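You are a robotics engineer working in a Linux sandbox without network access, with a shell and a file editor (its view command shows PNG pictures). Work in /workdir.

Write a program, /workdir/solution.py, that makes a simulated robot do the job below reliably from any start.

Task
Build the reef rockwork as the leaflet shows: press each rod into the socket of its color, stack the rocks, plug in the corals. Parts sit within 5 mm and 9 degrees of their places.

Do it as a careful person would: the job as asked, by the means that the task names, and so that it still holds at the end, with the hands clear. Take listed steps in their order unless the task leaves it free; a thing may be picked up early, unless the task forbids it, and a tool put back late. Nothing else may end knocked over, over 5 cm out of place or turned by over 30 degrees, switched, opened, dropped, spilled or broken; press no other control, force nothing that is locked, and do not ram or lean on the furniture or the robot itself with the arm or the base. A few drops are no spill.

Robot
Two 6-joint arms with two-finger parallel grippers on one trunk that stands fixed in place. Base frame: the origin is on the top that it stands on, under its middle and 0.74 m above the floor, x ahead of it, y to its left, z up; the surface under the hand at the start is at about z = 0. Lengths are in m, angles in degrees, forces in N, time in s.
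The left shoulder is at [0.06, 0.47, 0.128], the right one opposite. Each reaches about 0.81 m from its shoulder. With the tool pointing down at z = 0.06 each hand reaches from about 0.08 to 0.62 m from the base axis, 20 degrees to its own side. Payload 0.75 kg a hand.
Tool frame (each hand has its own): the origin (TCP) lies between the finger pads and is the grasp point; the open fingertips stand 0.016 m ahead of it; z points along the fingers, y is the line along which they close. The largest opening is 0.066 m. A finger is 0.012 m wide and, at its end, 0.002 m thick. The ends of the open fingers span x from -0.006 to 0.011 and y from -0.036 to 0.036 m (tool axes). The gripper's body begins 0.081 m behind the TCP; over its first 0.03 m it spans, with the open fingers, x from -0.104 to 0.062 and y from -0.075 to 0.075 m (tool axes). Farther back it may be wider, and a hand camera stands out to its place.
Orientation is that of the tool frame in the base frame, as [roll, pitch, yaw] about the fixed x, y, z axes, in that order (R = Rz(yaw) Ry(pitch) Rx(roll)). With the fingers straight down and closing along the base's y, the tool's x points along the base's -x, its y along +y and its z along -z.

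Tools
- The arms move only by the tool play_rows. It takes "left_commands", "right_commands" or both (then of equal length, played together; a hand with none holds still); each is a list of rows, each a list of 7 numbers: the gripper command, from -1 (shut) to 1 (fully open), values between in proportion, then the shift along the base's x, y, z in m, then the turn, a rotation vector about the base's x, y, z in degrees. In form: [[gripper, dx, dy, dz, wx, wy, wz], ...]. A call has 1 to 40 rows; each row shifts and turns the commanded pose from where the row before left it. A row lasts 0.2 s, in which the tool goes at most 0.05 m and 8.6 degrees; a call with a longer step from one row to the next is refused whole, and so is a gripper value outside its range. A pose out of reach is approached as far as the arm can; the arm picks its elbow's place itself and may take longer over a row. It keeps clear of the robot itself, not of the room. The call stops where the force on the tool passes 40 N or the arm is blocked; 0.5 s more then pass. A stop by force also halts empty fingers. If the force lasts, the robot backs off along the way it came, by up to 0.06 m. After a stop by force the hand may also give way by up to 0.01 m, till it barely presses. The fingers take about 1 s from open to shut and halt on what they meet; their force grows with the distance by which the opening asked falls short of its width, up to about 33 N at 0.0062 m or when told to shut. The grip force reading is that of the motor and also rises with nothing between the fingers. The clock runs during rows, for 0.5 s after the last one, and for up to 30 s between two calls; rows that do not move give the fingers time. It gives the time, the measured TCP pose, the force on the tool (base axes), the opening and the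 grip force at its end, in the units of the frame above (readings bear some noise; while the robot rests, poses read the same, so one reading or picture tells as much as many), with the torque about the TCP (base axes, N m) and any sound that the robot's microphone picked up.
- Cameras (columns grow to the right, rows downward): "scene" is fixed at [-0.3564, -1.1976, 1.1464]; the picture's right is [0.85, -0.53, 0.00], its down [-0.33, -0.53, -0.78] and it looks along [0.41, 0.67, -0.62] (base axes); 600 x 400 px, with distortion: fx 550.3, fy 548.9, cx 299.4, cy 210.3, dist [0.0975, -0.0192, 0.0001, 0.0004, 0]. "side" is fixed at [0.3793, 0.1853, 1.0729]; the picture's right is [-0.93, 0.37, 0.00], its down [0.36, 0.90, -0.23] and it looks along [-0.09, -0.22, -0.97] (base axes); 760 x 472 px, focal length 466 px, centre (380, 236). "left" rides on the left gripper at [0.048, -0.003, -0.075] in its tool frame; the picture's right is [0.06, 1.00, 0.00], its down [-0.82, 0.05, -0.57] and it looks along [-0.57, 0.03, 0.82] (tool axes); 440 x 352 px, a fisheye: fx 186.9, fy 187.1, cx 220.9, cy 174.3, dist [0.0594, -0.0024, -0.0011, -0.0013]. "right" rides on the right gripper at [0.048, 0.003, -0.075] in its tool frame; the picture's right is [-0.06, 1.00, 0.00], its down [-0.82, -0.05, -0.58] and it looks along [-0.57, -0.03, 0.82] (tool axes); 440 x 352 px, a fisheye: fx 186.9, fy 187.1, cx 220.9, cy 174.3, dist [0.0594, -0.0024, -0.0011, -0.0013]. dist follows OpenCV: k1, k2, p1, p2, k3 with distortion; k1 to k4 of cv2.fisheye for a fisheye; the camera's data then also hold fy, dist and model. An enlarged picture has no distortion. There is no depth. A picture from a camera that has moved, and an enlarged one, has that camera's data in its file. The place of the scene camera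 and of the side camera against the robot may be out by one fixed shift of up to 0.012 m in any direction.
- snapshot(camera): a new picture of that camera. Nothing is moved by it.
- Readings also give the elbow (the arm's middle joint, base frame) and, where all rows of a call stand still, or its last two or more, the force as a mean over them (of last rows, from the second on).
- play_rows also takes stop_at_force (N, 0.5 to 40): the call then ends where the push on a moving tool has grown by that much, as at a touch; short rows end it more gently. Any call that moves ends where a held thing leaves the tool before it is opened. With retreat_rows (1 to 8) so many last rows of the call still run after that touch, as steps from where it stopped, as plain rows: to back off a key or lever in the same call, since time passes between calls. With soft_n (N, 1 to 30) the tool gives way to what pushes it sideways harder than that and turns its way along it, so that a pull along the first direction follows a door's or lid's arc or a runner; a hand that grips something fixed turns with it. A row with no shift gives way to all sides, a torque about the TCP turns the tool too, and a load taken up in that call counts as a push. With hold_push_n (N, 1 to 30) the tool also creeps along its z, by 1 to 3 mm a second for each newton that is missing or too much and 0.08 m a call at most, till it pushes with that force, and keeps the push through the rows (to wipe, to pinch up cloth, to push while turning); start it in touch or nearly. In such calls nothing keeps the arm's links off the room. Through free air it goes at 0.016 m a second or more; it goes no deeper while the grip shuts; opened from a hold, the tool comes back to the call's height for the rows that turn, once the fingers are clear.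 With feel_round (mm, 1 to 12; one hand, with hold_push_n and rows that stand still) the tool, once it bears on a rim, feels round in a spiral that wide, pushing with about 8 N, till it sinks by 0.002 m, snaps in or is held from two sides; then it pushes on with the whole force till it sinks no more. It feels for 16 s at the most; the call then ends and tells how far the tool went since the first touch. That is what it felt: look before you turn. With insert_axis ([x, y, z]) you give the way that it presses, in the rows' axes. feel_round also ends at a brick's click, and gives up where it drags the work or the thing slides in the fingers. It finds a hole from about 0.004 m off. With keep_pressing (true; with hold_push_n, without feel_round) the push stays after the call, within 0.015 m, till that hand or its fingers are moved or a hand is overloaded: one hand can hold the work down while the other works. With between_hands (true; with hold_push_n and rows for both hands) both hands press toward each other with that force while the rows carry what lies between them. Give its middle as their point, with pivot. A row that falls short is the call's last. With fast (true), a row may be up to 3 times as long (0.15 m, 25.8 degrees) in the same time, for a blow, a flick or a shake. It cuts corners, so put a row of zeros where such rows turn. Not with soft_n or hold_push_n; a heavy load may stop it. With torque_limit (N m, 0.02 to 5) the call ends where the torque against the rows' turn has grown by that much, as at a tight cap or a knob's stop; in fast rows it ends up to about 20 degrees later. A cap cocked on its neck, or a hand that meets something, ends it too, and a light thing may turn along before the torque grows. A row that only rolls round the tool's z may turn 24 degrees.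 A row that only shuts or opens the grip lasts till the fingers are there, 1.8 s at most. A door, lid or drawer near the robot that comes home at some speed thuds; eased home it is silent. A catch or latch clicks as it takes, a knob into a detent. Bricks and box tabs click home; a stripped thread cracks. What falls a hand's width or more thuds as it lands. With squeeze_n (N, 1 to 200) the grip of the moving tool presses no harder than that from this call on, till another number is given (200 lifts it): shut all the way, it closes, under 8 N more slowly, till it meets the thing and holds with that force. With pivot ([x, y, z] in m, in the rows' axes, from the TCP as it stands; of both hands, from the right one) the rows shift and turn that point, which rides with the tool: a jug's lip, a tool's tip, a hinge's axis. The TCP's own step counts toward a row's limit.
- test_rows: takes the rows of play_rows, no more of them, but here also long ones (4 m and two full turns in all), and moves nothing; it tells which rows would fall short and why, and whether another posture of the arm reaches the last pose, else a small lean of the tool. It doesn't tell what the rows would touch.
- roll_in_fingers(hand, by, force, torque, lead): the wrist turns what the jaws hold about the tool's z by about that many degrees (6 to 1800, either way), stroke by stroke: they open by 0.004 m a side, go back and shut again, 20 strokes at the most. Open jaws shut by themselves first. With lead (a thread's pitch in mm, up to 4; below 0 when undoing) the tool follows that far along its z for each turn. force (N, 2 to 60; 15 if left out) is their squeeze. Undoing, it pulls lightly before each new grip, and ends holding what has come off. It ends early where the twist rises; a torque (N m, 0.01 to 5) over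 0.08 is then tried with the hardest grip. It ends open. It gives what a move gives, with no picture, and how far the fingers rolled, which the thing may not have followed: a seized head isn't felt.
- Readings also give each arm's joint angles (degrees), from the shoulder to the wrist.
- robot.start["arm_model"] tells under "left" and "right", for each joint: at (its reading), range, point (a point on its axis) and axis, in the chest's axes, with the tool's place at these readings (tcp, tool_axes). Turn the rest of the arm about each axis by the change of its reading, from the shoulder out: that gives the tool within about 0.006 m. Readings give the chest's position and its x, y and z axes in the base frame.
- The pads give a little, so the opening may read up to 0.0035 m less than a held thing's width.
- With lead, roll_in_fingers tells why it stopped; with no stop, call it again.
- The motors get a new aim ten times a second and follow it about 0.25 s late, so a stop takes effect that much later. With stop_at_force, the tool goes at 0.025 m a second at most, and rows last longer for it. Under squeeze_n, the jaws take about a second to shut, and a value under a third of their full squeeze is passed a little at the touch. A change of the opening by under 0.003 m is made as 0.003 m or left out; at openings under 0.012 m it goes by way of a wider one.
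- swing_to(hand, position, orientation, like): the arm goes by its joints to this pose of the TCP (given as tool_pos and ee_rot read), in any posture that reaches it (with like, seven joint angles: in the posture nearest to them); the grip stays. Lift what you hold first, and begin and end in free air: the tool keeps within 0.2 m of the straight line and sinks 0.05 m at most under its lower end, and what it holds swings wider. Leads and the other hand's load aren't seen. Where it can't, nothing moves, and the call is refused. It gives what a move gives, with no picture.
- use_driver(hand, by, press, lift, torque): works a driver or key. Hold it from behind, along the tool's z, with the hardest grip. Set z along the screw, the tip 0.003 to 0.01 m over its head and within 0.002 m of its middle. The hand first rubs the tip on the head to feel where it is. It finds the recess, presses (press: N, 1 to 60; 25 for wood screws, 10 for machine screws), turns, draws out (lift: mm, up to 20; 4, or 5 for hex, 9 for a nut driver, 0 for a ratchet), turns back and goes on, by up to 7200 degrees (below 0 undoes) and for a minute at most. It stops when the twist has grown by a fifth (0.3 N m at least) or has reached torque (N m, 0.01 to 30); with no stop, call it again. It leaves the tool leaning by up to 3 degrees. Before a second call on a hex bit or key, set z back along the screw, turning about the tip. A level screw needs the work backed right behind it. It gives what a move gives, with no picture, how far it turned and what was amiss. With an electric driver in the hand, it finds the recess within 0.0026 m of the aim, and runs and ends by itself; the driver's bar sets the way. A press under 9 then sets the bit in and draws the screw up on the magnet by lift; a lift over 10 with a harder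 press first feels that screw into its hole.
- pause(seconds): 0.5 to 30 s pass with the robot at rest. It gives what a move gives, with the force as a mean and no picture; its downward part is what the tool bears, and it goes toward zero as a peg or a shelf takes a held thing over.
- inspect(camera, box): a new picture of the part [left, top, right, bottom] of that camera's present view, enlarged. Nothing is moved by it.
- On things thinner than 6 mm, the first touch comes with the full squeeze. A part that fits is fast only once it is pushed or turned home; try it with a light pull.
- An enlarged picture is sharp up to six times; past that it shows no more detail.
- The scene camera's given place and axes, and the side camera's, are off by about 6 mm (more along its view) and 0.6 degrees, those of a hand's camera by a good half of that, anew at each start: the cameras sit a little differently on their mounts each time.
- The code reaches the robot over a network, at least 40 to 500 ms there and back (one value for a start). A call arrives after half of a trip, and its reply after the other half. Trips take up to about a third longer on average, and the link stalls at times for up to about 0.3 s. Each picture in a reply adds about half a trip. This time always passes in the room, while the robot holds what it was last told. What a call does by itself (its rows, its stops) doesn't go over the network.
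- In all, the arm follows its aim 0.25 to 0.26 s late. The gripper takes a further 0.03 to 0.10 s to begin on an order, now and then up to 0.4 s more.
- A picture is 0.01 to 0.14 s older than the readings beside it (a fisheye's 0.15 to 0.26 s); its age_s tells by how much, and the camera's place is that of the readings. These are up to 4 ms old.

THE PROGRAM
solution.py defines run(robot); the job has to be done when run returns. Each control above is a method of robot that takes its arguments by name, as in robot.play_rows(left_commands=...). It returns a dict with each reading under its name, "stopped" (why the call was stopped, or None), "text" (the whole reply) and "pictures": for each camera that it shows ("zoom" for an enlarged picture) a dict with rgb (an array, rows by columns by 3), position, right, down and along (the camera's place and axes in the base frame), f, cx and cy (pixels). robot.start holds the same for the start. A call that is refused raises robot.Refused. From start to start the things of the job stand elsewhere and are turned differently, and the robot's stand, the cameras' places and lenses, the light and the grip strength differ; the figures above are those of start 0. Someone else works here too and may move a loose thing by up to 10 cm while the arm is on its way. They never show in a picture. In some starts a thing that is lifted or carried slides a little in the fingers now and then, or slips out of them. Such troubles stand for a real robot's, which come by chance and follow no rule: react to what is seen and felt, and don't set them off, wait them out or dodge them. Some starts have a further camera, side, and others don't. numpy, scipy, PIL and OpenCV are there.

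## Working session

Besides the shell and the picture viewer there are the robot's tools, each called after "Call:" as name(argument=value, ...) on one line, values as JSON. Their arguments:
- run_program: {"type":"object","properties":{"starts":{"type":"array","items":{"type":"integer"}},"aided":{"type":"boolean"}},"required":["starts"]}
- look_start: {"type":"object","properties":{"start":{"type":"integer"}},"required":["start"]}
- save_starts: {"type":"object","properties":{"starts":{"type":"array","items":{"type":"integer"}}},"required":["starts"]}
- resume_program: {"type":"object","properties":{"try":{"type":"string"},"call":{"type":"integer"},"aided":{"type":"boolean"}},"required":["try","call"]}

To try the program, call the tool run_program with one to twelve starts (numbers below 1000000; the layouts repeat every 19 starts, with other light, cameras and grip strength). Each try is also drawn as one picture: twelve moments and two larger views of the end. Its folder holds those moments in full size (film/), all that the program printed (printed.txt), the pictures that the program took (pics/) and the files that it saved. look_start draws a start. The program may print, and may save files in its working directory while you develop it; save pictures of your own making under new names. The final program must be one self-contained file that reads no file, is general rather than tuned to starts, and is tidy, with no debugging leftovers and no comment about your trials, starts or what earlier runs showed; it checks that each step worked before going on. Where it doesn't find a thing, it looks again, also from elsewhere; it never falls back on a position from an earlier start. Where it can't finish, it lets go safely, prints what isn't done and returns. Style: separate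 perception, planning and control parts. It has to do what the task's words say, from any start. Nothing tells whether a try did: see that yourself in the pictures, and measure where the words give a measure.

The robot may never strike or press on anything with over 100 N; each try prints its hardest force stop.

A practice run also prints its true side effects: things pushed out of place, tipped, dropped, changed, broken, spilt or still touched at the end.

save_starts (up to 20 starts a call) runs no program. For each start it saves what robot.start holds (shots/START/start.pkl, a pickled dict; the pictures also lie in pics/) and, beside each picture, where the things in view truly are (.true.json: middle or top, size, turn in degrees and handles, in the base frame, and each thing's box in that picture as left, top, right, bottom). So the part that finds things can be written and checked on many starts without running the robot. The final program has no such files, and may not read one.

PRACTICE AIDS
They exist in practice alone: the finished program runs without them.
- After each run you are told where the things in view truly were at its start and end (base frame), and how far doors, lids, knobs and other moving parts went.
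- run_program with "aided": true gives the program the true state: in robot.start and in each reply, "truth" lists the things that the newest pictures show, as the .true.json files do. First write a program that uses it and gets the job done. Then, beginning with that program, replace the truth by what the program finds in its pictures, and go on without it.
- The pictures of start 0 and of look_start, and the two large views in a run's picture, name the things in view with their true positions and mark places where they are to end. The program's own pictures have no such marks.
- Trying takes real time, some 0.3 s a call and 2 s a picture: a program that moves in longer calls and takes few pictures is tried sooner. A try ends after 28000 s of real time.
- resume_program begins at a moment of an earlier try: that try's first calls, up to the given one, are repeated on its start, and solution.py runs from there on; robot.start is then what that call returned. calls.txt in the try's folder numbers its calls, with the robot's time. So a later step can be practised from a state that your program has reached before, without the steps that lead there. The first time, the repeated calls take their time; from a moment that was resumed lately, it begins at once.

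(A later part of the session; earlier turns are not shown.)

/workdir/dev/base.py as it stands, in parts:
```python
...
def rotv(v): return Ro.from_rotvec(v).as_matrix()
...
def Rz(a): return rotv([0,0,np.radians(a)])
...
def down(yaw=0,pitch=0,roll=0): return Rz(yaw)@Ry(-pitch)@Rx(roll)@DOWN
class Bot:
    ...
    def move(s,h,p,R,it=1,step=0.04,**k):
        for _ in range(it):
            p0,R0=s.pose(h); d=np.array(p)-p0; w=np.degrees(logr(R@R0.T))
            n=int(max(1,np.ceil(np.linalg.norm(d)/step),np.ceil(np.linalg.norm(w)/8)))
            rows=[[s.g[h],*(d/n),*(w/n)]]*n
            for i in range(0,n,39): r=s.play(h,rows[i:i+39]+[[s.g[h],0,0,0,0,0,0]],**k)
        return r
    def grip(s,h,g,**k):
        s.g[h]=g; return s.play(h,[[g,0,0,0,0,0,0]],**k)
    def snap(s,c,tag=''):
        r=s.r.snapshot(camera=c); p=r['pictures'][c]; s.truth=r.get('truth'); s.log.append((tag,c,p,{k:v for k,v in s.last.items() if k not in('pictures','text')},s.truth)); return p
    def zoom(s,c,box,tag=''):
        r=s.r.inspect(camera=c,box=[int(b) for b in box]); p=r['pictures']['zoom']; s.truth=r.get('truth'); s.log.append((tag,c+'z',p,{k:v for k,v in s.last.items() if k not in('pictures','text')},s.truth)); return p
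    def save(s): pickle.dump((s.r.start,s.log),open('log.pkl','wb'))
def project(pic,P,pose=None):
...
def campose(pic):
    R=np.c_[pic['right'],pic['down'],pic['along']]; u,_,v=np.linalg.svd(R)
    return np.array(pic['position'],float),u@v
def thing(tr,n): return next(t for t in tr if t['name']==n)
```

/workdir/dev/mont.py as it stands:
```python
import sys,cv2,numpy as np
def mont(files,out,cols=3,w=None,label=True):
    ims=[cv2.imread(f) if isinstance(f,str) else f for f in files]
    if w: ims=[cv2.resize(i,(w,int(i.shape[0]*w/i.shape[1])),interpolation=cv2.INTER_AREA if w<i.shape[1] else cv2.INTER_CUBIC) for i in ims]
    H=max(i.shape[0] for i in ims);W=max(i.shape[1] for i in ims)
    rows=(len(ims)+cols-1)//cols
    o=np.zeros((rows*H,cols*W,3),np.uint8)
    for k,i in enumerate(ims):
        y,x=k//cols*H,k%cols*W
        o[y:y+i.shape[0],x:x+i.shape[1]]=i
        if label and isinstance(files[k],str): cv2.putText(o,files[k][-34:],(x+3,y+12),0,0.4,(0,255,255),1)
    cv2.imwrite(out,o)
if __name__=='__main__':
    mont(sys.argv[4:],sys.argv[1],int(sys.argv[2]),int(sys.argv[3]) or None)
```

Call:
run_program(starts=[10,12], aided=true)

```text
start 10: the program ran to its end; ended at 243 s after 156 calls; force stops 0; side effects: none; picture: runs/007_start10/film.png
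truly, at the start (base frame, m): rock base plate middle [0.244, 0.05, 0.009], turned -89.0 degrees; white rock middle [0.4, -0.047, 0.021], turned 76.0 degrees; beige rock middle [0.432, -0.229, 0.021], turned -180.0 degrees; purple rock middle [0.075, -0.229, 0.025], turned -126.0 degrees; pink rock middle [0.464, 0.437, 0.016], turned 18.0 degrees; grey rock middle [0.356, 0.451, 0.018], turned -21.0 degrees; long arch rock middle [0.351, 0.304, 0.015], turned -28.0 degrees; teal staghorn coral middle [0.295, -0.388, 0.028], turned -110.0 degrees; orange polyp coral middle [0.233, -0.373, 0.019], turned 28.0 degrees; green brain coral middle [0.117, -0.006, 0.022], turned 113.0 degrees; orange rod middle [0.113, 0.265, 0.06], turned -98.0 degrees; yellow rod middle [0.105, 0.21, 0.044], turned -98.0 degrees; green rod middle [0.121, 0.319, 0.051], turned -98.0 degrees; leaflet middle [0.569, 0.166, 0.133], turned -95.0 degrees; rod holder middle [0.113, 0.265, 0.014], turned -98.0 degrees; frag holder middle [0.33, -0.24, 0.014], turned -90.0 degrees
truly, at the end (base frame, m): rock base plate middle [0.244, 0.05, 0.009], turned -89.0 degrees; white rock middle [0.4, -0.047, 0.021], turned 76.0 degrees; beige rock middle [0.432, -0.229, 0.021], turned -180.0 degrees; purple rock middle [0.075, -0.229, 0.025], turned -126.0 degrees; pink rock middle [0.464, 0.437, 0.016], turned 18.0 degrees; grey rock middle [0.356, 0.451, 0.018], turned -21.0 degrees; long arch rock middle [0.351, 0.304, 0.015], turned -28.0 degrees; teal staghorn coral middle [0.295, -0.388, 0.028], turned -110.0 degrees; orange polyp coral middle [0.233, -0.373, 0.019], turned 28.0 degrees; green brain coral middle [0.117, -0.006, 0.022], turned 113.0 degrees; orange rod middle [0.113, 0.265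, 0.06], turned -98.0 degrees; yellow rod middle [0.105, 0.21, 0.044], turned -98.0 degrees; green rod middle [0.121, 0.319, 0.051], turned -98.0 degrees; frag holder middle [0.33, -0.24, 0.014], turned -90.0 degrees; rod holder middle [0.113, 0.265, 0.014], turned -98.0 degrees; leaflet middle [0.569, 0.166, 0.133], turned -95.0 degrees

start 12: the program ran to its end; ended at 209 s after 156 calls; force stops 0; side effects: none; picture: runs/007_start12/film.png
truly, at the start (base frame, m): rock base plate middle [0.245, 0.06, 0.009], turned -90.0 degrees; white rock middle [0.461, -0.216, 0.021], turned -77.0 degrees; beige rock middle [0.193, -0.303, 0.021], turned -1.0 degrees; purple rock middle [0.221, -0.174, 0.025], turned -164.0 degrees; pink rock middle [0.423, 0.517, 0.016], turned 103.0 degrees; grey rock middle [0.369, 0.39, 0.018], turned -84.0 degrees; long arch rock middle [0.393, 0.152, 0.015], turned -106.0 degrees; teal staghorn coral middle [0.404, -0.122, 0.028], turned 17.0 degrees; orange polyp coral middle [0.313, -0.353, 0.019], turned -45.0 degrees; green brain coral middle [0.144, -0.042, 0.022], turned -60.0 degrees; orange rod middle [0.234, 0.363, 0.06], turned -122.0 degrees; yellow rod middle [0.205, 0.317, 0.044], turned -122.0 degrees; green rod middle [0.263, 0.41, 0.051], turned -122.0 degrees; leaflet middle [0.579, 0.063, 0.133], turned -89.0 degrees; frag holder middle [0.33, -0.24, 0.014], turned -90.0 degrees; rod holder middle [0.234, 0.363, 0.014], turned -122.0 degrees
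truly, at the end (base frame, m): rock base plate middle [0.245, 0.06, 0.009], turned -90.0 degrees; white rock middle [0.461, -0.216, 0.021], turned -77.0 degrees; beige rock middle [0.193, -0.303, 0.021], turned -1.0 degrees; purple rock middle [0.221, -0.174, 0.025], turned -164.0 degrees; pink rock middle [0.423, 0.517, 0.016], turned 103.0 degrees; grey rock middle [0.369, 0.39, 0.018], turned -84.0 degrees; long arch rock middle [0.393, 0.152, 0.015], turned -106.0 degrees; teal staghorn coral middle [0.404, -0.122, 0.028], turned 17.0 degrees; orange polyp coral middle [0.313, -0.353, 0.019], turned -45.0 degrees; green brain coral middle [0.144, -0.042, 0.022], turned -60.0 degrees; orange rod middle [0.234, 0.363, 0.06], turned -122.0 degrees; yellow rod middle [0.205, 0.317, 0.044], turned -122.0 degrees; green rod middle [0.263, 0.41, 0.051], turned -122.0 degrees; frag holder middle [0.33, -0.24, 0.014], turned -90.0 degrees; rod holder middle [0.234, 0.363, 0.014], turned -122.0 degrees; leaflet middle [0.579, 0.063, 0.133], turned -89.0 degrees
```

```bash
cd /workdir; ls runs; cat runs/007*/printed.txt; python3 dev/mont.py dev/m.png 4 0 $(ls runs/007*/pics/*left.png | sed -n '2~5p') $(ls runs/008*/pics/*right.png | sed -n '2~7p')
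```

```text
002_start2
003_start16
004_start16
005_start10
006_start10
007_start10
007_start12ls: cannot access 'runs/008*/pics/*right.png': No such file or directory
```

View /workdir/dev/m.png

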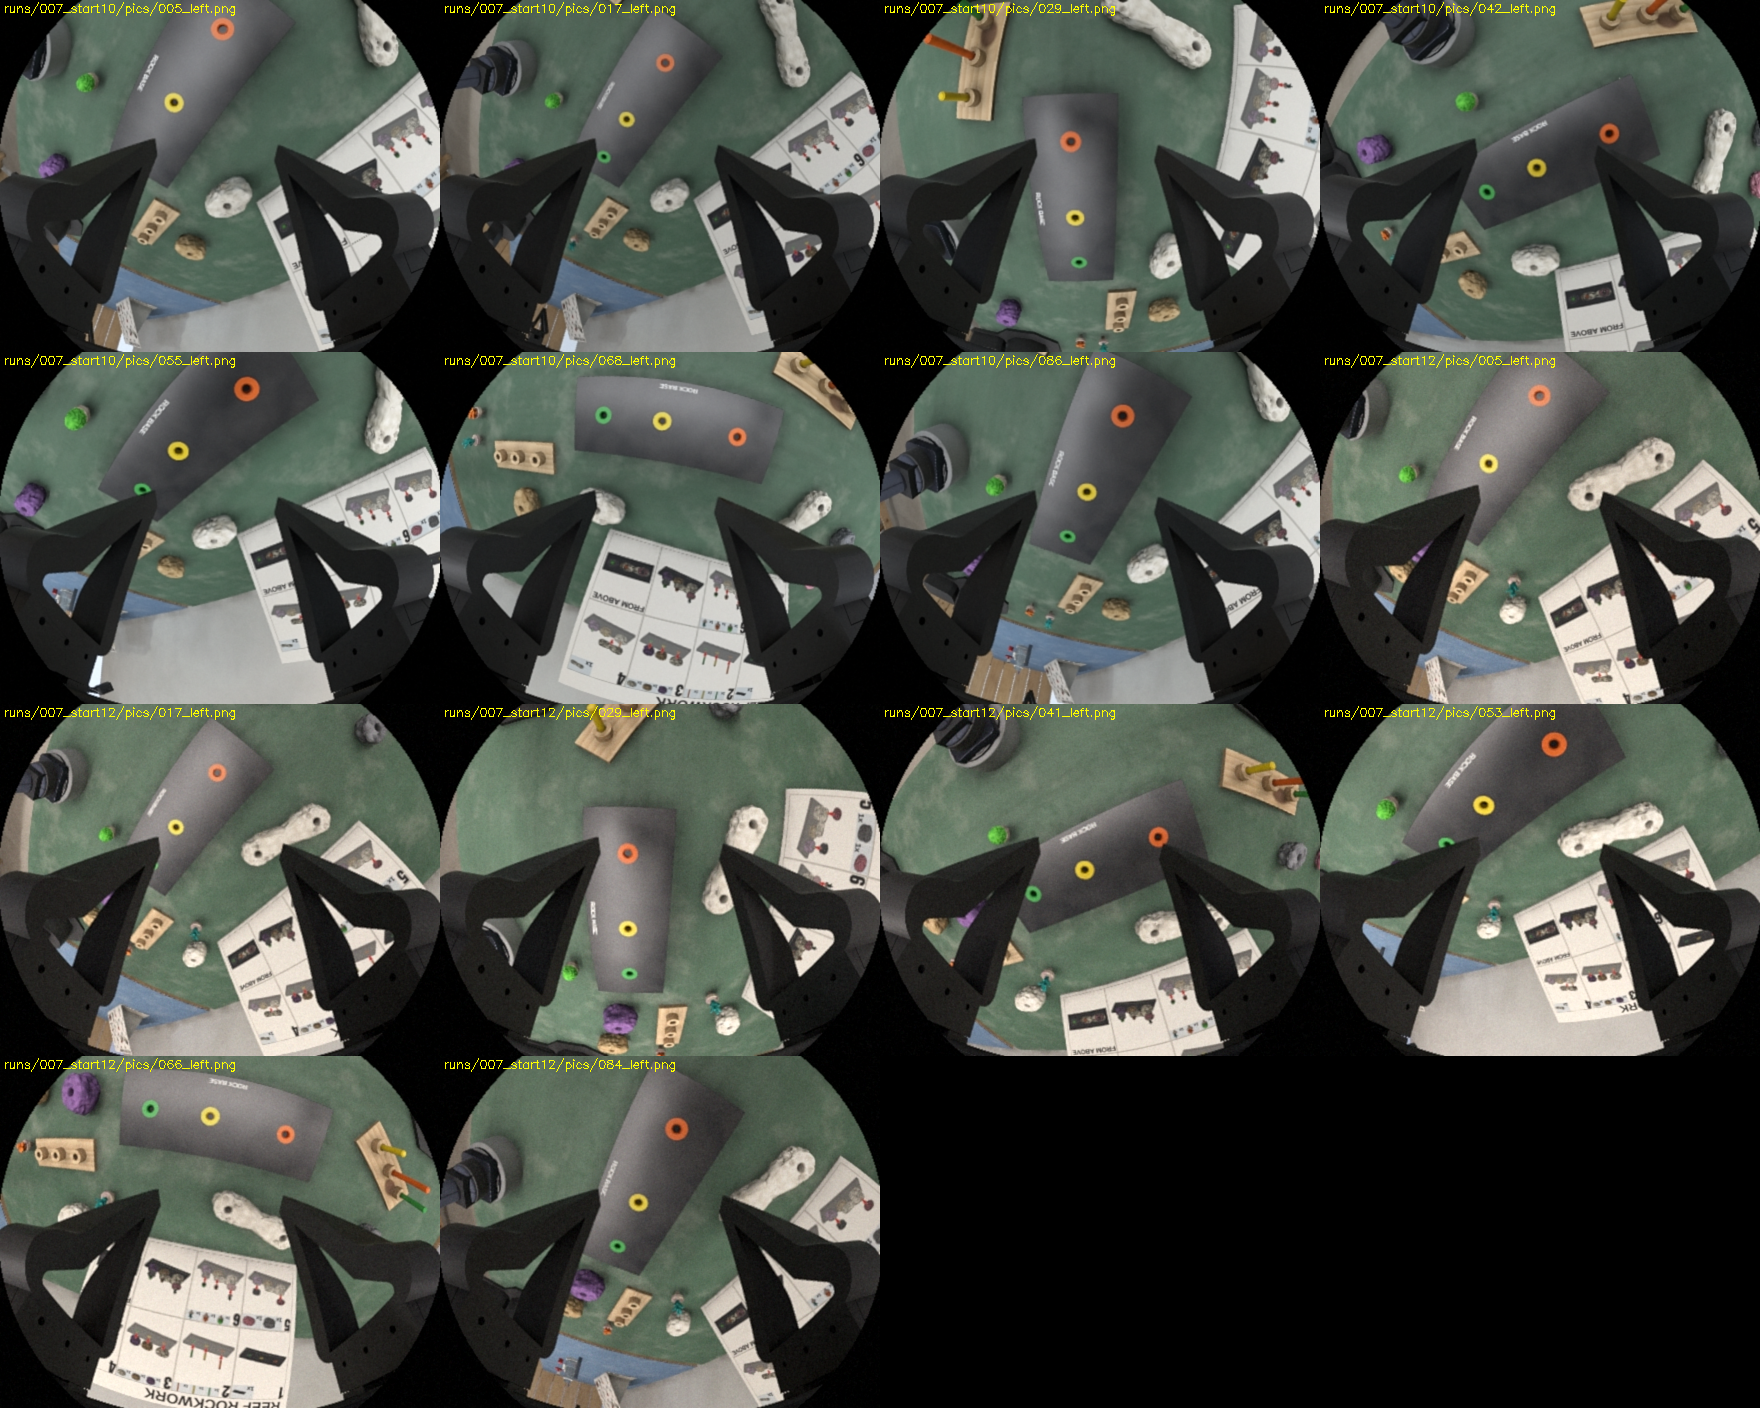

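```bash
cd /workdir; cat > dev/platefit.py <<'E'
import sys; sys.path.insert(0,'/workdir/dev')
from base import *
from scipy.optimize import least_squares
from scipy.ndimage import map_coordinates, gaussian_filter
SX=np.array([-0.098,0.012,0.108])
def chroma(rgb,s=0.7):
    f=cv2.GaussianBlur(rgb.astype(np.float32),(0,0),s)+4
    return np.log(f[...,1]/np.sqrt(f[...,0]*f[...,2])), np.log(f[...,0]/f[...,2]), f.mean(2)
def rings(pic,pred):
    rgb=pic['rgb']; hsv=cv2.cvtColor(rgb,cv2.COLOR_RGB2HSV); out=[]
    f=rgb.astype(float)
    for k,(lo,hi,smin) in enumerate(((3,16,100),(20,33,90),(55,75,95))):
        m=((hsv[...,0]>=lo)&(hsv[...,0]<=hi)&(hsv[...,1]>smin)&(hsv[...,2]>90)).astype(np.uint8)
        cs,hi_=cv2.findContours(m,cv2.RETR_CCOMP,cv2.CHAIN_APPROX_NONE); best=None
        for c,h in zip(cs,hi_[0] if hi_ is not None else []):
            if h[3]>=0 or h[2]<0 or len(c)<15: continue
            e=cv2.fitEllipse(c); 
            if cv2.contourArea(c)<0.9*np.pi*e[1][0]*e[1][1]/4: continue
            d=np.linalg.norm(np.array(e[0])+.5-pred[k])
            if d<30 and (best is None or d<best[0]): best=(d,np.array(e[0])+.5)
        out.append(None if best is None else best[1])
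    return out
def fit(pic,Pp,Rp,SX=SX):
    c0,R0=campose(pic); W=lambda X: np.atleast_2d(X)@Rp.T+Pp
    S=W(np.c_[SX,np.zeros(3),np.full(3,.018)])
    rg=rings(pic,project(pic,S)); ok=[k for k in range(3) if rg[k] is not None]
    if len(ok)<2: return None
    g,rb,v=chroma(pic['rgb'])
    pose=lambda x:(c0+x[:3],rotv(x[3:])@R0)
    rres=lambda x:(project(pic,S[ok],pose(x))-.0-np.array([rg[k] for k in ok])).ravel()
    prior=lambda x:x/np.array([.01]*3+[.06]*3)*.2
    x=least_squares(lambda x:np.r_[rres(x),prior(x)],np.zeros(6)).x
    hx,hy=.155,.06
    for rad in (7,4,2.5,2.5):
        c,R=pose(x); cl=Rp.T@(c-Pp); P=[];Q=[];
        for n,a,bb,N in (([1,0],[hx,-hy],[hx,hy],20),([-1,0],[-hx,-hy],[-hx,hy],20),([0,1],[-hx,hy],[hx,hy],50),([0,-1],[-hx,-hy],[hx,-hy],50)):
            t=np.linspace(.04,.96,N)[:,None]; xy=np.array(a)*(1-t)+np.array(bb)*t
            if (cl[:2]-xy[0])@n>0: continue
            P.append(np.c_[xy,np.full(N,.018)]); Q.append(np.c_[xy+np.array(n)*.002,np.full(N,.018)],); 
        P=np.vstack(P);Q=np.vstack(Q); T=np.cross(Q-P,[0,0,1.])
        u=project(pic,W(P),pose(x)); tn=project(pic,W(P+T),pose(x))-u; nn=np.c_[tn[:,1],-tn[:,0]]; nn/=np.linalg.norm(nn,axis=1)[:,None]
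        nn*=np.sign(((project(pic,W(Q),pose(x))-u)*nn).sum(1))[:,None]
        s=np.arange(-rad-2,rad+2.01,.25); pts=u[:,None]+s[None,:,None]*nn[:,None]-.5
        G=map_coordinates(g,[pts[...,1],pts[...,0]],order=1,cval=0); V=map_coordinates(v,[pts[...,1],pts[...,0]],order=1,cval=0)
        D=G[:,8:]-G[:,:-8]; sm=s[4:-4]; k=D.argmax(1); 
        w=np.maximum(D-0.6*D.max(1)[:,None],0)*(abs(sm[None]-sm[k][:,None])<1.6); off=(w*sm).sum(1)/(w.sum(1)+1e-9)
        good=(D.max(1)>.06)&(V.min(1)>42)&(abs(off)<rad)&(V.max(1)<190)
        E=(u+off[:,None]*nn)[good]; PW=W(P[good]); N_=nn[good]
        eres=lambda x:((project(pic,PW,pose(x))-E)*N_).sum(1)
        x=least_squares(lambda x:np.r_[rres(x)*2,eres(x),prior(x)],x,loss='soft_l1',f_scale=.3).x
    return dict(pose=pose(x),x=x,rr=rres(x),er=eres(x),E=E,N=N_,PL=P[good],rg=rg,ok=ok)
if __name__=='__main__':
  for run in sys.argv[1:]:
    st,log=pickle.load(open(f'runs/{run}/log.pkl','rb')); t=thing(st['truth'],'rock base plate')
    Pp=np.array([*t['centre'][:2],0]);Rp=Rz(t['yaw']); out=[]
    for tag,c,pic,rd,tr in log:
        r=fit(pic,Pp,Rp); out.append((tag,c,pic,rd,r))
        if r and (tag=='b' or len(out)%34<6): print(tag,c,np.round(r['x'][:3]*1e3,1),np.round(np.degrees(r['x'][3:]),1),len(r['er']),np.round([np.median(abs(r['er'])),abs(r['rr']).max()],2))
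    pickle.dump((st,Pp,Rp,out),open(f'dev/fit_{run}.pkl','wb'))
E
python3 dev/platefit.py 007_start10 007_start12
```

```text
r left [ 2.6  8.6 -3.2] [-4.   3.2  0.9] 91 [0.16 1.44]
r left [-17.4  15.1  -8.4] [-4.8 -0.4 -0.1] 60 [0.21 0.78]
r left [-7.2  8.  -2.2] [-3.6  1.1  0.9] 111 [0.17 1.31]
r left [-14.8   5.8  -4.4] [-3.5 -0.3  0.4] 122 [0.13 1.71]
r left [-15.4  13.7   0.6] [-4.1  0.9 -0.6] 84 [0.18 1.52]
b left [-7.2  5.1 -2.9] [-3.4  1.2  1.2] 132 [0.14 2.1 ]
b left [-6.3  4.9 -2.7] [-3.3  1.3  1.2] 136 [0.11 2.2 ]
b left [-7.1  5.3 -2.9] [-3.5  1.1  1.2] 129 [0.13 2.03]
b left [-6.2  4.9 -2.2] [-3.3  1.4  1.2] 128 [0.16 2.15]
b left [-8.4  5.4 -3. ] [-3.4  0.9  1.2] 121 [0.16 1.97]
b left [-6.2  4.8 -2.6] [-3.3  1.3  1.3] 125 [0.15 2.29]
b left [-6.6  5.2 -2.9] [-3.4  1.3  1.2] 128 [0.15 2.1 ]
b left [-7.5  4.6 -2.4] [-3.3  1.1  1.2] 129 [0.14 2.19]
r right [ -8.1  11.9 -10.1] [-4.1 -6.3 -0.4] 117 [0.12 1.93]
r right [-10.2   9.6  -8.3] [-3.4 -7.3  0.1] 124 [0.12 1.67]
r right [-9.4 11.3 -7.8] [-4.3 -7.3  1. ] 50 [0.16 3.09]
r right [-1.6 10.1 -6.5] [-3.9 -5.2  0.5] 111 [0.12 2.32]
b right [-4.3  8.3 -7.5] [-3.7 -7.   1.7] 102 [0.13 2.32]
b right [-1.7  8.1 -7.3] [-3.6 -6.4  1.7] 106 [0.15 2.18]
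b right [-2.9  7.9 -7.8] [-3.5 -6.7  1.8] 101 [0.12 2.16]
b right [-2.3  8.3 -7.3] [-3.6 -6.5  1.7] 102 [0.12 2.23]
b right [-2.5  8.1 -7.5] [-3.6 -6.5  1.7] 104 [0.14 2.26]
b right [-3.2  7.9 -7.8] [-3.5 -6.8  1.7] 103 [0.13 2.29]
b right [-3.3  8.4 -7.7] [-3.6 -6.8  1.7] 106 [0.12 2.36]
b right [-3.   8.1 -7.8] [-3.5 -6.6  1.7] 102 [0.12 2.3 ]
r left [ 6.9  6.  -1.5] [-0.7  3.5  3.4] 97 [0.21 1.95]
r left [-5.6  6.5 -4.8] [-0.4  0.2  3.3] 59 [0.22 1.57]
r left [-3.8  4.6 -0.8] [0.1 1.2 3.4] 113 [0.21 2.05]
r left [-10.    4.4  -2.6] [0.1 0.4 3. ] 119 [0.25 1.99]
r left [-7.4 17.4 -2.7] [-1.3 -0.   2. ] 83 [0.3  1.87]
b left [-4.2  3.8 -1.9] [-0.1  1.1  3.7] 111 [0.21 2.08]
b left [-5.6  4.4 -2.4] [-0.3  0.7  3.6] 109 [0.21 2.01]
b left [-4.9  4.1 -2.4] [-0.2  0.9  3.6] 113 [0.21 1.84]
b left [-4.3  3.5 -1.6] [0.1 1.  3.7] 108 [0.21 2.02]
b left [-6.2  4.4 -2.4] [-0.2  0.7  3.6] 106 [0.24 1.88]
b left [-5.   4.4 -2.3] [-0.2  0.8  3.8] 106 [0.22 1.95]
b left [-3.4  3.5 -1.6] [-0.   1.2  3.7] 110 [0.21 2.18]
b left [-2.7  4.  -1.6] [-0.2  1.4  3.7] 109 [0.2  2.24]
r right [-5.6 -6.3  3.5] [1.5 1.5 5.8] 130 [0.13 1.46]
r right [-2.1 -6.9 -0.1] [1.3 1.7 5.6] 130 [0.11 2.18]
r right [11.7  0.3  3. ] [0.3 3.7 6.1] 81 [0.14 0.49]
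b right [ -0.2 -10.1  -0.1] [1.6 2.2 4.6] 104 [0.08 2.01]
b right [ 0.1 -8.4 -0.1] [1.4 2.2 4.7] 120 [0.09 1.94]
b right [ 0.8 -9.4  0.1] [1.5 2.4 4.7] 112 [0.1  1.91]
b right [-0.1 -8.8 -0.3] [1.5 2.2 4.6] 116 [0.1 1.6]
b right [ 0.  -9.4  0.1] [1.5 2.1 4.7] 116 [0.09 1.81]
b right [ 1.2 -9.7  0.1] [1.6 2.6 4.6] 116 [0.1  1.62]
b right [-0.5 -9.  -0.2] [1.4 2.1 4.7] 110 [0.1 1.8]
b right [ 0.5 -9.1  0.1] [1.5 2.3 4.7] 117 [0.1  1.63]
```

```bash
cd /workdir; cat > dev/sx.py <<'E'
from platefit import *
def backproj(pic,pose,uv,z):
    f=lambda xy:project(pic,[xy[0],xy[1],z],pose)[0]-uv
    return f
for run in ('007_start10','007_start12'):
    st,Pp,Rp,out=pickle.load(open(f'dev/fit_{run}.pkl','rb')); W=lambda X: np.atleast_2d(X)@Rp.T+Pp
    A=[]
    for tag,c,pic,rd,r in out:
        if not r or len(r['er'])<100 or len(r['ok'])<3: continue
        if min((abs(r['PL'][:,0]-.155)<1e-6).sum(),(abs(r['PL'][:,0]+.155)<1e-6).sum())<6: continue
        c0,R0=r['pose']; pose=lambda x:(c0+x[:3],rotv(x[3:6])@R0)
        def res(x):
            return np.r_[((project(pic,W(r['PL']),pose(x))-r['E'])*r['N']).sum(1),2*(project(pic,W(np.c_[x[6:9],x[9:12],np.full(3,.018)]),pose(x))-np.array(r['rg'])).ravel()]
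        x=least_squares(res,np.r_[np.zeros(6),SX,0,0,0],loss='soft_l1',f_scale=.3).x
        A.append(x[6:]*1e3)
    print(len(A),np.round(np.median(A,0),2),np.round(np.std(A,0),2))
E
cd dev; sed -i "s#f'dev/fit_#f'/workdir/dev/fit_#" sx.py; python3 sx.py
```

```text
34 [-95.34  15.07 105.62   0.37   0.43   0.7 ] [0.47 0.4  0.56 0.32 0.3  0.52]
23 [-95.19  15.32 106.2    0.3    0.73   1.08] [0.39 0.53 0.72 0.4  0.52 0.71]
```

```bash
cd /workdir; sed -i 's/SX=np.array(\[-0.098,0.012,0.108\])/SX=np.array([-0.095,0.015,0.105])/' dev/platefit.py; python3 dev/platefit.py 007_start10 007_start12 >/dev/null; cat > dev/kin.py <<'E'
from platefit import *
J=[0,1,3,4,5,6]
def axes(am,q,chest=np.array([0,0,.128])):
    P=np.array(am['point'])+chest;A=np.array(am['axis']); dq=np.radians(np.array(q)-am['at'])
    R=np.eye(3);t=np.zeros(3);out=[]
    for j in J:
        p=R@P[j]+t;a=R@A[j];out.append((p,a)); Rj=rotv(a*dq[j]); R=Rj@R; t=Rj@(t-p)+p
    return out,R@(np.array(am['tcp'])+chest)+t
def apply(ax,dq,c,R):
    for (p,a),d in list(zip(ax,dq))[::-1]:
        Rj=rotv(a*d); c=Rj@(c-p)+p; R=Rj@R
    return c,R
def torques(ax,tcp):
    # crude gravity torques
    pts=[(ax[1][0]*.4+ax[2][0]*.6,.8,1),(ax[3][0],.55,2),(ax[4][0],.2,3),(ax[4][0]*.5+tcp*.5,.7,5)]
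    return np.array([sum(np.cross(x-p,[0,0,-9.81*m])@a for x,m,l in pts if l>=j) for j,(p,a) in enumerate(ax)])
if __name__=='__main__':
 for run in ('007_start10','007_start12'):
  st,Pp,Rp,out=pickle.load(open(f'/workdir/dev/fit_{run}.pkl','rb'))
  for h in ('left','right'):
    D=[]
    for tag,c,pic,rd,r in out:
        if c!=h or not r or len(r['er'])<70: continue
        ax,tcp=axes(st['arm_model'][h],rd[h+'_joint angles']); D.append((pic,r,ax,torques(ax,tcp),campose(pic),rd))
    for name,nk in (('off+mount',0),('+compl',1)):
        def poses(x):
            for pic,r,ax,tq,(c,R),rd in D:
                c2,R2=apply(ax,x[:6]+nk*x[15:21]*tq,c+R@x[6:9],R@rotv(x[9:12])); yield c2,R2
        def res(x,sep=False):
            W=lambda X: np.atleast_2d(X)@(Rz(np.degrees(x[14]))@Rp).T+Pp+[x[12],x[13],0]; o=[]
            for (pic,r,*_),ps in zip(D,poses(x)):
                o.append(np.r_[((project(pic,W(r['PL']),ps)-r['E'])*r['N']).sum(1)*.5,1*(project(pic,W(np.c_[SX,np.zeros(3),np.full(3,.018)])[r['ok']],ps)-np.array([r['rg'][k] for k in r['ok']])).ravel()])
            if sep: return o
            return np.r_[np.concatenate(o),x/np.array([.05]*6+[.003]*3+[.006]*3+[.0004,.0004,.005]+[.02]*6)*.3]
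        x=least_squares(res,np.zeros(21),loss='soft_l1',f_scale=.3).x
        o=res(x,True)
        print(run,h,name,'off',np.round(np.degrees(x[:6]),2),'mount',np.round(x[6:9]*1e3,1),np.round(np.degrees(x[9:12]),2),'k',np.round(np.degrees(x[15:]),2),'edge med',np.round(np.median(abs(np.concatenate(o)))*2,2))
        print('    ring err px',np.round([abs(e[-4:]).max() for e in o],1))
E
cd dev; python3 kin.py
```

```text
007_start10 left off+mount off [-0.43 -0.32  0.07  3.52 -1.41 -0.29] mount [ 2.7 -2.5  0.1] [ 0.01  0.19 -0.08] k [0. 0. 0. 0. 0. 0.] edge med 0.21
    ring err px [0.6 0.7 0.7 0.9 0.8 0.6 1.1 0.7 0.6 0.9 0.6 0.9 0.5 0.7 1.  0.6 1.4 0.7
 0.6 0.8 0.8 0.7 0.8 0.6 0.8 0.7 1.  0.7]
007_start10 left +compl off [-0.67 -1.89  1.04  3.58 -1.48 -0.23] mount [ 2.3 -3.4  2.1] [ 0.08  0.26 -0.02] k [ 0.    0.13 -0.06  0.86  0.51 -0.  ] edge med 0.19
    ring err px [0.5 0.7 0.7 0.9 0.8 0.7 1.  0.6 0.8 1.  0.5 1.4 0.6 0.7 0.9 0.6 1.2 0.7
 0.7 0.7 0.8 0.7 0.8 0.5 0.8 0.7 1.  0.6]
007_start10 right off+mount off [ 1.68  0.76 -0.32 -6.22  0.26 -0.04] mount [ 0.2 -0.6  4.3] [ 0.49  0.01 -0.08] k [0. 0. 0. 0. 0. 0.] edge med 0.24
    ring err px [1.2 1.3 1.2 0.6 0.6 0.7 0.8 0.7 1.1 1.2 1.3 1.  1.  0.6 0.6 0.7 0.7 1.5
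 0.7 0.7 0.8 1.  0.8 0.8 0.6 0.6 0.9]
007_start10 right +compl off [ 1.64  1.24 -0.2  -6.19  0.13 -0.09] mount [-0.1  0.6  1.9] [0.4  0.03 0.01] k [ 0.   -0.02 -0.03 -0.79 -0.68  0.02] edge med 0.25
    ring err px [1.  1.2 1.1 0.5 0.6 0.8 0.8 0.7 1.  1.2 1.4 1.  0.9 0.5 0.4 0.7 0.8 1.5
 0.6 0.7 0.8 1.  0.8 0.8 0.6 0.6 0.9]
007_start12 left off+mount off [-1.69 -0.29  0.42  2.4   1.46  2.18] mount [-0.   0.3  2.1] [-0.19  0.18 -0.05] k [0. 0. 0. 0. 0. 0.] edge med 0.3
    ring err px [0.6 1.  0.6 1.1 0.5 0.7 0.8 0.9 0.5 1.  0.6 1.2 1.1 0.5 0.8 0.6 0.9 0.7
 0.9 1.  0.9 1.  1.  1.  0.9 0.9 0.9 0.7]
007_start12 left +compl off [-1.81 -0.92  1.08  2.47  1.41  2.19] mount [-0.2  0.2  2.3] [-0.17  0.19 -0.  ] k [ 0.    0.08 -0.11  0.12  0.29 -0.  ] edge med 0.29
    ring err px [0.6 0.9 0.6 1.  0.5 0.8 0.8 0.7 0.7 1.  0.5 1.5 1.1 0.6 0.9 0.6 0.9 0.7
 0.9 1.  0.9 1.  1.  1.  0.9 0.9 0.9 0.7]
007_start12 right off+mount off [-1.44 -0.45  0.51  3.35 -0.03 -5.93] mount [ 2.1 -2.  -0.7] [ 0.18  0.24 -0.14] k [0. 0. 0. 0. 0. 0.] edge med 0.19
    ring err px [0.6 1.1 0.4 0.8 0.7 0.7 0.9 1.3 1.2 0.9 0.6 0.5 2.4 1.6 1.1 0.9 0.6 0.7
 0.8 1.  0.8 0.9 0.9 0.9 0.8 0.9 0.7]
007_start12 right +compl off [-1.54 -0.47  2.31  3.44 -0.32 -6.06] mount [ 1.9 -0.5 -3.4] [ 0.09  0.25 -0.  ] k [ 0.    0.01 -0.36 -0.52 -0.61 -0.  ] edge med 0.18
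    ring err px [0.7 1.1 0.5 0.8 0.7 0.5 0.9 1.3 1.2 0.9 0.7 0.7 2.4 1.5 1.  1.  0.5 0.8
 0.8 1.  0.9 1.  1.  0.9 0.8 1.  0.8]
```

```bash
cd /workdir/dev; cat > kin2.py <<'E'
from kin import *
for run in ('007_start10','007_start12'):
  st,Pp,Rp,out=pickle.load(open(f'/workdir/dev/fit_{run}.pkl','rb'))
  for h in ('left','right'):
    D=[]
    for tag,c,pic,rd,r in out:
        if c!=h or not r or len(r['er'])<70: continue
        ax,tcp=axes(st['arm_model'][h],rd[h+'_joint angles']); D.append((pic,r,ax,torques(ax,tcp),campose(pic),rd))
    def poses(x):
        for pic,r,ax,tq,(c,R),rd in D:
            yield apply(ax,x[:6],c+R@x[6:9],R@rotv(x[9:12]))
    def res(x,sep=False):
        W=lambda X: np.atleast_2d(X)@(Rz(np.degrees(x[14]))@Rp).T+Pp+[x[12],x[13],0]; o=[]
        for (pic,r,*_),ps in zip(D,poses(x)):
            pj=lambda X:(project(pic,X,ps)-[220,176])*(1+x[17])+[220,176]+x[15:17]
            o.append((((pj(W(r['PL']))-r['E'])*r['N']).sum(1)*.5+x[18],(pj(W(np.c_[SX,np.zeros(3),np.full(3,.018+x[19])])[r['ok']])-np.array([r['rg'][k] for k in r['ok']])).ravel()))
        if sep: return o
        return np.r_[np.concatenate([np.r_[a,b] for a,b in o]),x/np.array([.05]*6+[.003]*3+[.006]*3+[.0004,.0004,.005]+[2,2,.01,1,.002])*.3]
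    x=least_squares(res,np.zeros(20),loss='soft_l1',f_scale=.3).x
    o=res(x,True); rr=np.concatenate([b for a,b in o]).reshape(-1,2)
    print(run,h,'off',np.round(np.degrees(x[:6]),2),'mount',np.round(x[6:9]*1e3,1),np.round(np.degrees(x[9:12]),2),np.round(x[15:],4),'ring',rr.mean(0).round(2),rr.std(0).round(2),np.median(abs(np.concatenate([a for a,b in o])))*2)
    print('   ',np.round([abs(b).max() for a,b in o],1).tolist())
E
python3 kin2.py
```

```text
007_start10 left off [-0.42 -0.49  0.19  3.49 -1.45 -0.27] mount [ 2.3 -1.1  0.9] [-0.52  0.12 -0.06] [-4.8750e-01  2.5018e+00 -3.5000e-03  7.8700e-02  2.3000e-03] ring [-0.23 -0.15] [0.25 0.31] 0.18164553936194971
    [0.4, 0.6, 0.6, 0.6, 0.5, 0.5, 0.5, 0.2, 0.2, 0.5, 1.5, 0.2, 0.3, 0.5, 1.1, 0.7, 0.8, 0.4, 0.7, 0.7, 0.4, 0.3, 0.3, 0.3, 0.4, 0.2, 0.4, 0.5]
007_start10 right off [ 1.68  0.72 -0.25 -6.15  0.16  0.38] mount [-1.9  0.4  2.2] [-0.37 -0.45 -0.3 ] [-3.2572e+00  3.5290e+00  8.2000e-03 -8.1500e-02  1.0000e-03] ring [ 0.39 -0.19] [0.32 0.37] 0.21518013487744359
    [0.7, 1.0, 0.7, 0.6, 0.4, 0.6, 0.9, 0.6, 0.7, 1.0, 1.2, 0.9, 0.8, 0.5, 0.2, 0.6, 0.8, 1.6, 0.4, 0.7, 0.8, 1.1, 0.8, 0.8, 0.6, 0.6, 1.0]
007_start12 left off [-1.66 -0.45  0.5   2.38  1.41  2.13] mount [-0.4  2.   1.2] [-0.94  0.1  -0.09] [-5.6900e-01  3.5478e+00  2.9000e-03  4.3300e-02  2.5000e-03] ring [-0.36 -0.17] [0.31 0.27] 0.2832237712524298
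    [0.5, 0.6, 0.6, 0.7, 0.6, 0.5, 0.9, 0.4, 0.4, 0.6, 0.3, 0.5, 0.6, 0.4, 0.7, 0.3, 0.8, 1.3, 0.9, 1.0, 0.6, 0.6, 0.5, 0.7, 0.6, 0.5, 0.4, 0.5]
007_start12 right off [-1.42 -0.43  0.49  3.35 -0.11 -5.66] mount [ 0.6 -0.8 -2.7] [-0.57  0.01 -0.29] [-1.9990e+00  3.2965e+00  8.0000e-03 -8.9800e-02  1.1000e-03] ring [ 0.45 -0.28] [0.32 0.45] 0.16448016108996413
    [0.7, 0.9, 0.3, 0.6, 0.5, 0.5, 0.9, 1.1, 1.1, 0.7, 0.6, 0.4, 2.5, 1.6, 1.2, 0.8, 0.4, 0.6, 0.6, 1.1, 0.8, 0.9, 0.9, 0.9, 0.7, 1.0, 0.8]
```

```bash
cd /workdir/dev; cat > zc.py <<'E'
from base import *
st,log=pickle.load(open('/workdir/runs/006_start10/log.pkl','rb'))
for (t0,c0,p,_,_),(t1,c1,z,_,_) in zip(log[:-1],log[1:]):
    if not c1.endswith('z') or c0.endswith('z'): continue
    H,W=z['rgb'].shape[:2]; v,u=np.mgrid[:H,:W]+.5
    c,R=campose(z); d=np.c_[((u-z['cx'])/z['f']).ravel(),((v-z['cy'])/z['f']).ravel(),np.ones(H*W)]@R.T
    uv=project(p,p['position']+d).astype(np.float32)-.5
    w=cv2.remap(p['rgb'],uv[:,0].reshape(H,W),uv[:,1].reshape(H,W),cv2.INTER_CUBIC)
    k=z['f']/p['f']; o=[]
    for ch in (0,1,2):
        a=cv2.GaussianBlur(z['rgb'][...,ch].astype(np.float32),(0,0),k*.6); b=w[...,ch].astype(np.float32)
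        M=np.eye(2,3,dtype=np.float32); cc,M=cv2.findTransformECC(a,b,M,cv2.MOTION_TRANSLATION); o.append(M[:,2]/k)
    print(c1,t1[:8],round(k,1),uv.mean(0).round(),np.round(o,2).tolist() if 0 else np.round(np.array(o,float),2).tolist(),abs(z['position']-p['position']).max(),abs(z['along']-p['along']).max())
E
python3 zc.py
```

```text
leftz leaf 5.2 [225. 131.] [[-0.14, -0.2], [-0.14, -0.2], [-0.14, -0.2]] 9.999999999998899e-05 0.00010000000000000286
leftz leaf 4.9 [222. 134.] [[-0.12, -0.11], [-0.12, -0.11], [-0.11, -0.12]] 0.00010000000000000286 0.00019999999999997797
leftz long arc 1.3 [221.  96.] [[-0.2, 0.35], [-0.18, 0.7], [-0.19, 0.5]] 0.0 9.999999999998899e-05
leftz pink roc 3.5 [218. 107.] [[-0.08, -0.26], [-0.03, -0.25], [-0.08, -0.24]] 9.999999999998899e-05 0.00029999999999996696
leftz grey roc 3.5 [217. 111.] [[-0.3, -0.07], [-0.29, -0.03], [-0.33, -0.02]] 9.999999999998899e-05 0.00010000000000001674
leftz orange r 2.2 [220.  96.] [[-0.08, 0.02], [-0.11, 0.11], [-0.14, 0.13]] 9.999999999998899e-05 0.00019999999999997797
leftz green br 3.5 [223. 110.] [[0.04, -0.17], [0.03, -0.27], [0.01, -0.12]] 0.00010000000000000286 0.00019999999999997797
leftz socket 5.5 [216. 116.] [[-0.25, -0.32], [-0.26, -0.32], [-0.18, 0.19]] 0.00020000000000000573 0.000300000000000078
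rightz teal sta 3.1 [219. 106.] [[-0.15, -0.07], [-0.17, -0.02], [-0.17, -0.01]] 0.00010000000000001674 0.00040000000000001146
rightz teal sta 3.5 [223. 119.] [[-0.14, -0.19], [-0.08, -0.1], [-0.03, -0.12]] 0.00010000000000001674 9.999999999998899e-05
rightz orange p 3.1 [216. 107.] [[-0.15, -0.21], [-0.14, -0.19], [-0.17, -0.2]] 9.999999999998899e-05 0.000300000000000078
rightz purple r 3.1 [217. 105.] [[-0.08, -0.15], [-0.06, -0.07], [-0.08, -0.13]] 0.00010000000000000286 0.00030000000000002247
rightz beige ro 3.1 [219. 106.] [[-0.22, -0.15], [-0.22, -0.13], [-0.2, -0.16]] 9.999999999998899e-05 0.00030000000000000165
rightz white ro 3.2 [218. 106.] [[-0.08, -0.07], [-0.09, -0.07], [-0.1, -0.08]] 0.00010000000000000286 0.00010000000000001674
rightz frag hol 3.1 [215. 110.] [[-0.24, 0.06], [-0.24, 0.04], [-0.24, 0.03]] 9.999999999998899e-05 0.00010000000000000286
```

```bash
cd /workdir
cat > solution.py <<'E'
import sys; sys.path.insert(0,'/workdir/dev')
from base import *
def run(robot):
    b=Bot(robot)
    b.move('left',[0.28,0.2,0.2],down(0),2)
    b.move('right',[0.3,-0.3,0.25],down(60),1)
    b.move('right',[0.28,-0.12,0.24],down(90,60),2)
    for yaw,g in ((0,1),(-90,1),(-90,-0.3)):
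        b.move('left',[0.28,0.2,0.2],down(yaw),2); b.grip('left',g)
        p=b.snap('right'); u=project(p,[0.28,0.2,0.29])[0]
        b.zoom('right',[u[0]-70,u[1]-70,u[0]+70,u[1]+70])
    for g in (1,0,-0.5,-1):
        b.grip('left',g); print(b.last['left_finger_gap'],b.last['left_gripper_force']); b.zoom('left',[140,90,300,250])
    b.save()
E
```

```text
(no output)
```

Call:
run_program(starts=[29])

```text
start 29: the program ran to its end; ended at 27 s after 28 calls; force stops 0; side effects: none; picture: runs/008_start29/film.png
truly, at the start (base frame, m): rock base plate middle [0.244, 0.05, 0.009], turned -89.0 degrees; white rock middle [0.4, -0.047, 0.021], turned 76.0 degrees; beige rock middle [0.432, -0.229, 0.021], turned -180.0 degrees; purple rock middle [0.075, -0.229, 0.025], turned -126.0 degrees; pink rock middle [0.464, 0.437, 0.016], turned 18.0 degrees; grey rock middle [0.356, 0.451, 0.018], turned -21.0 degrees; long arch rock middle [0.351, 0.304, 0.015], turned -28.0 degrees; teal staghorn coral middle [0.295, -0.388, 0.028], turned -110.0 degrees; orange polyp coral middle [0.233, -0.373, 0.019], turned 28.0 degrees; green brain coral middle [0.117, -0.006, 0.022], turned 113.0 degrees; orange rod middle [0.113, 0.265, 0.06], turned -98.0 degrees; yellow rod middle [0.105, 0.21, 0.044], turned -98.0 degrees; green rod middle [0.121, 0.319, 0.051], turned -98.0 degrees; frag holder middle [0.33, -0.24, 0.014], turned -90.0 degrees; leaflet middle [0.569, 0.166, 0.133], turned -95.0 degrees; rod holder middle [0.113, 0.265, 0.014], turned -98.0 degrees
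truly, at the end (base frame, m): rock base plate middle [0.244, 0.05, 0.009], turned -89.0 degrees; white rock middle [0.4, -0.047, 0.021], turned 76.0 degrees; beige rock middle [0.432, -0.229, 0.021], turned -180.0 degrees; purple rock middle [0.075, -0.229, 0.025], turned -126.0 degrees; pink rock middle [0.464, 0.437, 0.016], turned 18.0 degrees; grey rock middle [0.356, 0.451, 0.018], turned -21.0 degrees; long arch rock middle [0.351, 0.304, 0.015], turned -28.0 degrees; teal staghorn coral middle [0.295, -0.388, 0.028], turned -110.0 degrees; orange polyp coral middle [0.233, -0.373, 0.019], turned 28.0 degrees; green brain coral middle [0.117, -0.006, 0.022], turned 113.0 degrees; orange rod middle [0.113, 0.265, 0.06], turned -98.0 degrees; yellow rod middle [0.105, 0.21, 0.044], turned -98.0 degrees; green rod middle [0.121, 0.319, 0.051], turned -98.0 degrees; frag holder middle [0.33, -0.24, 0.014], turned -90.0 degrees; rod holder middle [0.113, 0.265, 0.014], turned -98.0 degrees; leaflet middle [0.569, 0.166, 0.133], turned -95.0 degrees
0.066 0.0
0.033 0.1
0.0159 0.0
0.0 26.3
```

```bash
cd /workdir; cat runs/008*/printed.txt; ls runs/008*/pics | head -8 | tr '\n' ' '; cat > dev/t.py <<'E'
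from base import *
from mont import mont
import glob
st,log=pickle.load(open(glob.glob('/workdir/runs/008*/log.pkl')[0],'rb')); ims=[]
for tag,c,p,rd,tr in log:
    if not c.endswith('z'): continue
    im=p['rgb'][...,::-1].copy(); im=cv2.resize(((im/255.)**.55*255).astype(np.uint8),None,fx=1.4,fy=1.4)
    if c=='rightz':
        t=np.array(rd['left_tool_pos']);R=Ro.from_euler('xyz',rd['left_ee_rot'],degrees=True).as_matrix()
        ax=0 if len(ims)==0 else 1
        for a in np.arange(-.12,.121,.02):
            for z in np.arange(-.22,.021,.02):
                v=np.zeros(3);v[ax]=a;v[2]=z; u=project(p,t+R@v)[0]*1.4
                cv2.circle(im,tuple(u.astype(int)),3 if abs(a)+abs(z)<1e-6 else 1,(0,0,255) if a>-1e-6 else (255,0,0),-1)
    ims.append(im[::-1,::-1])
mont(ims[:4]+ims[5:],'/workdir/dev/m.png',3)
E
cd dev; python3 t.py
```

```text
0.066 0.0
0.033 0.1
0.0159 0.0
0.0 26.3
000_left.json 000_left.png 000_right.json 000_right.png 000_scene.json 000_scene.png 000_side.json 000_side.png 
```

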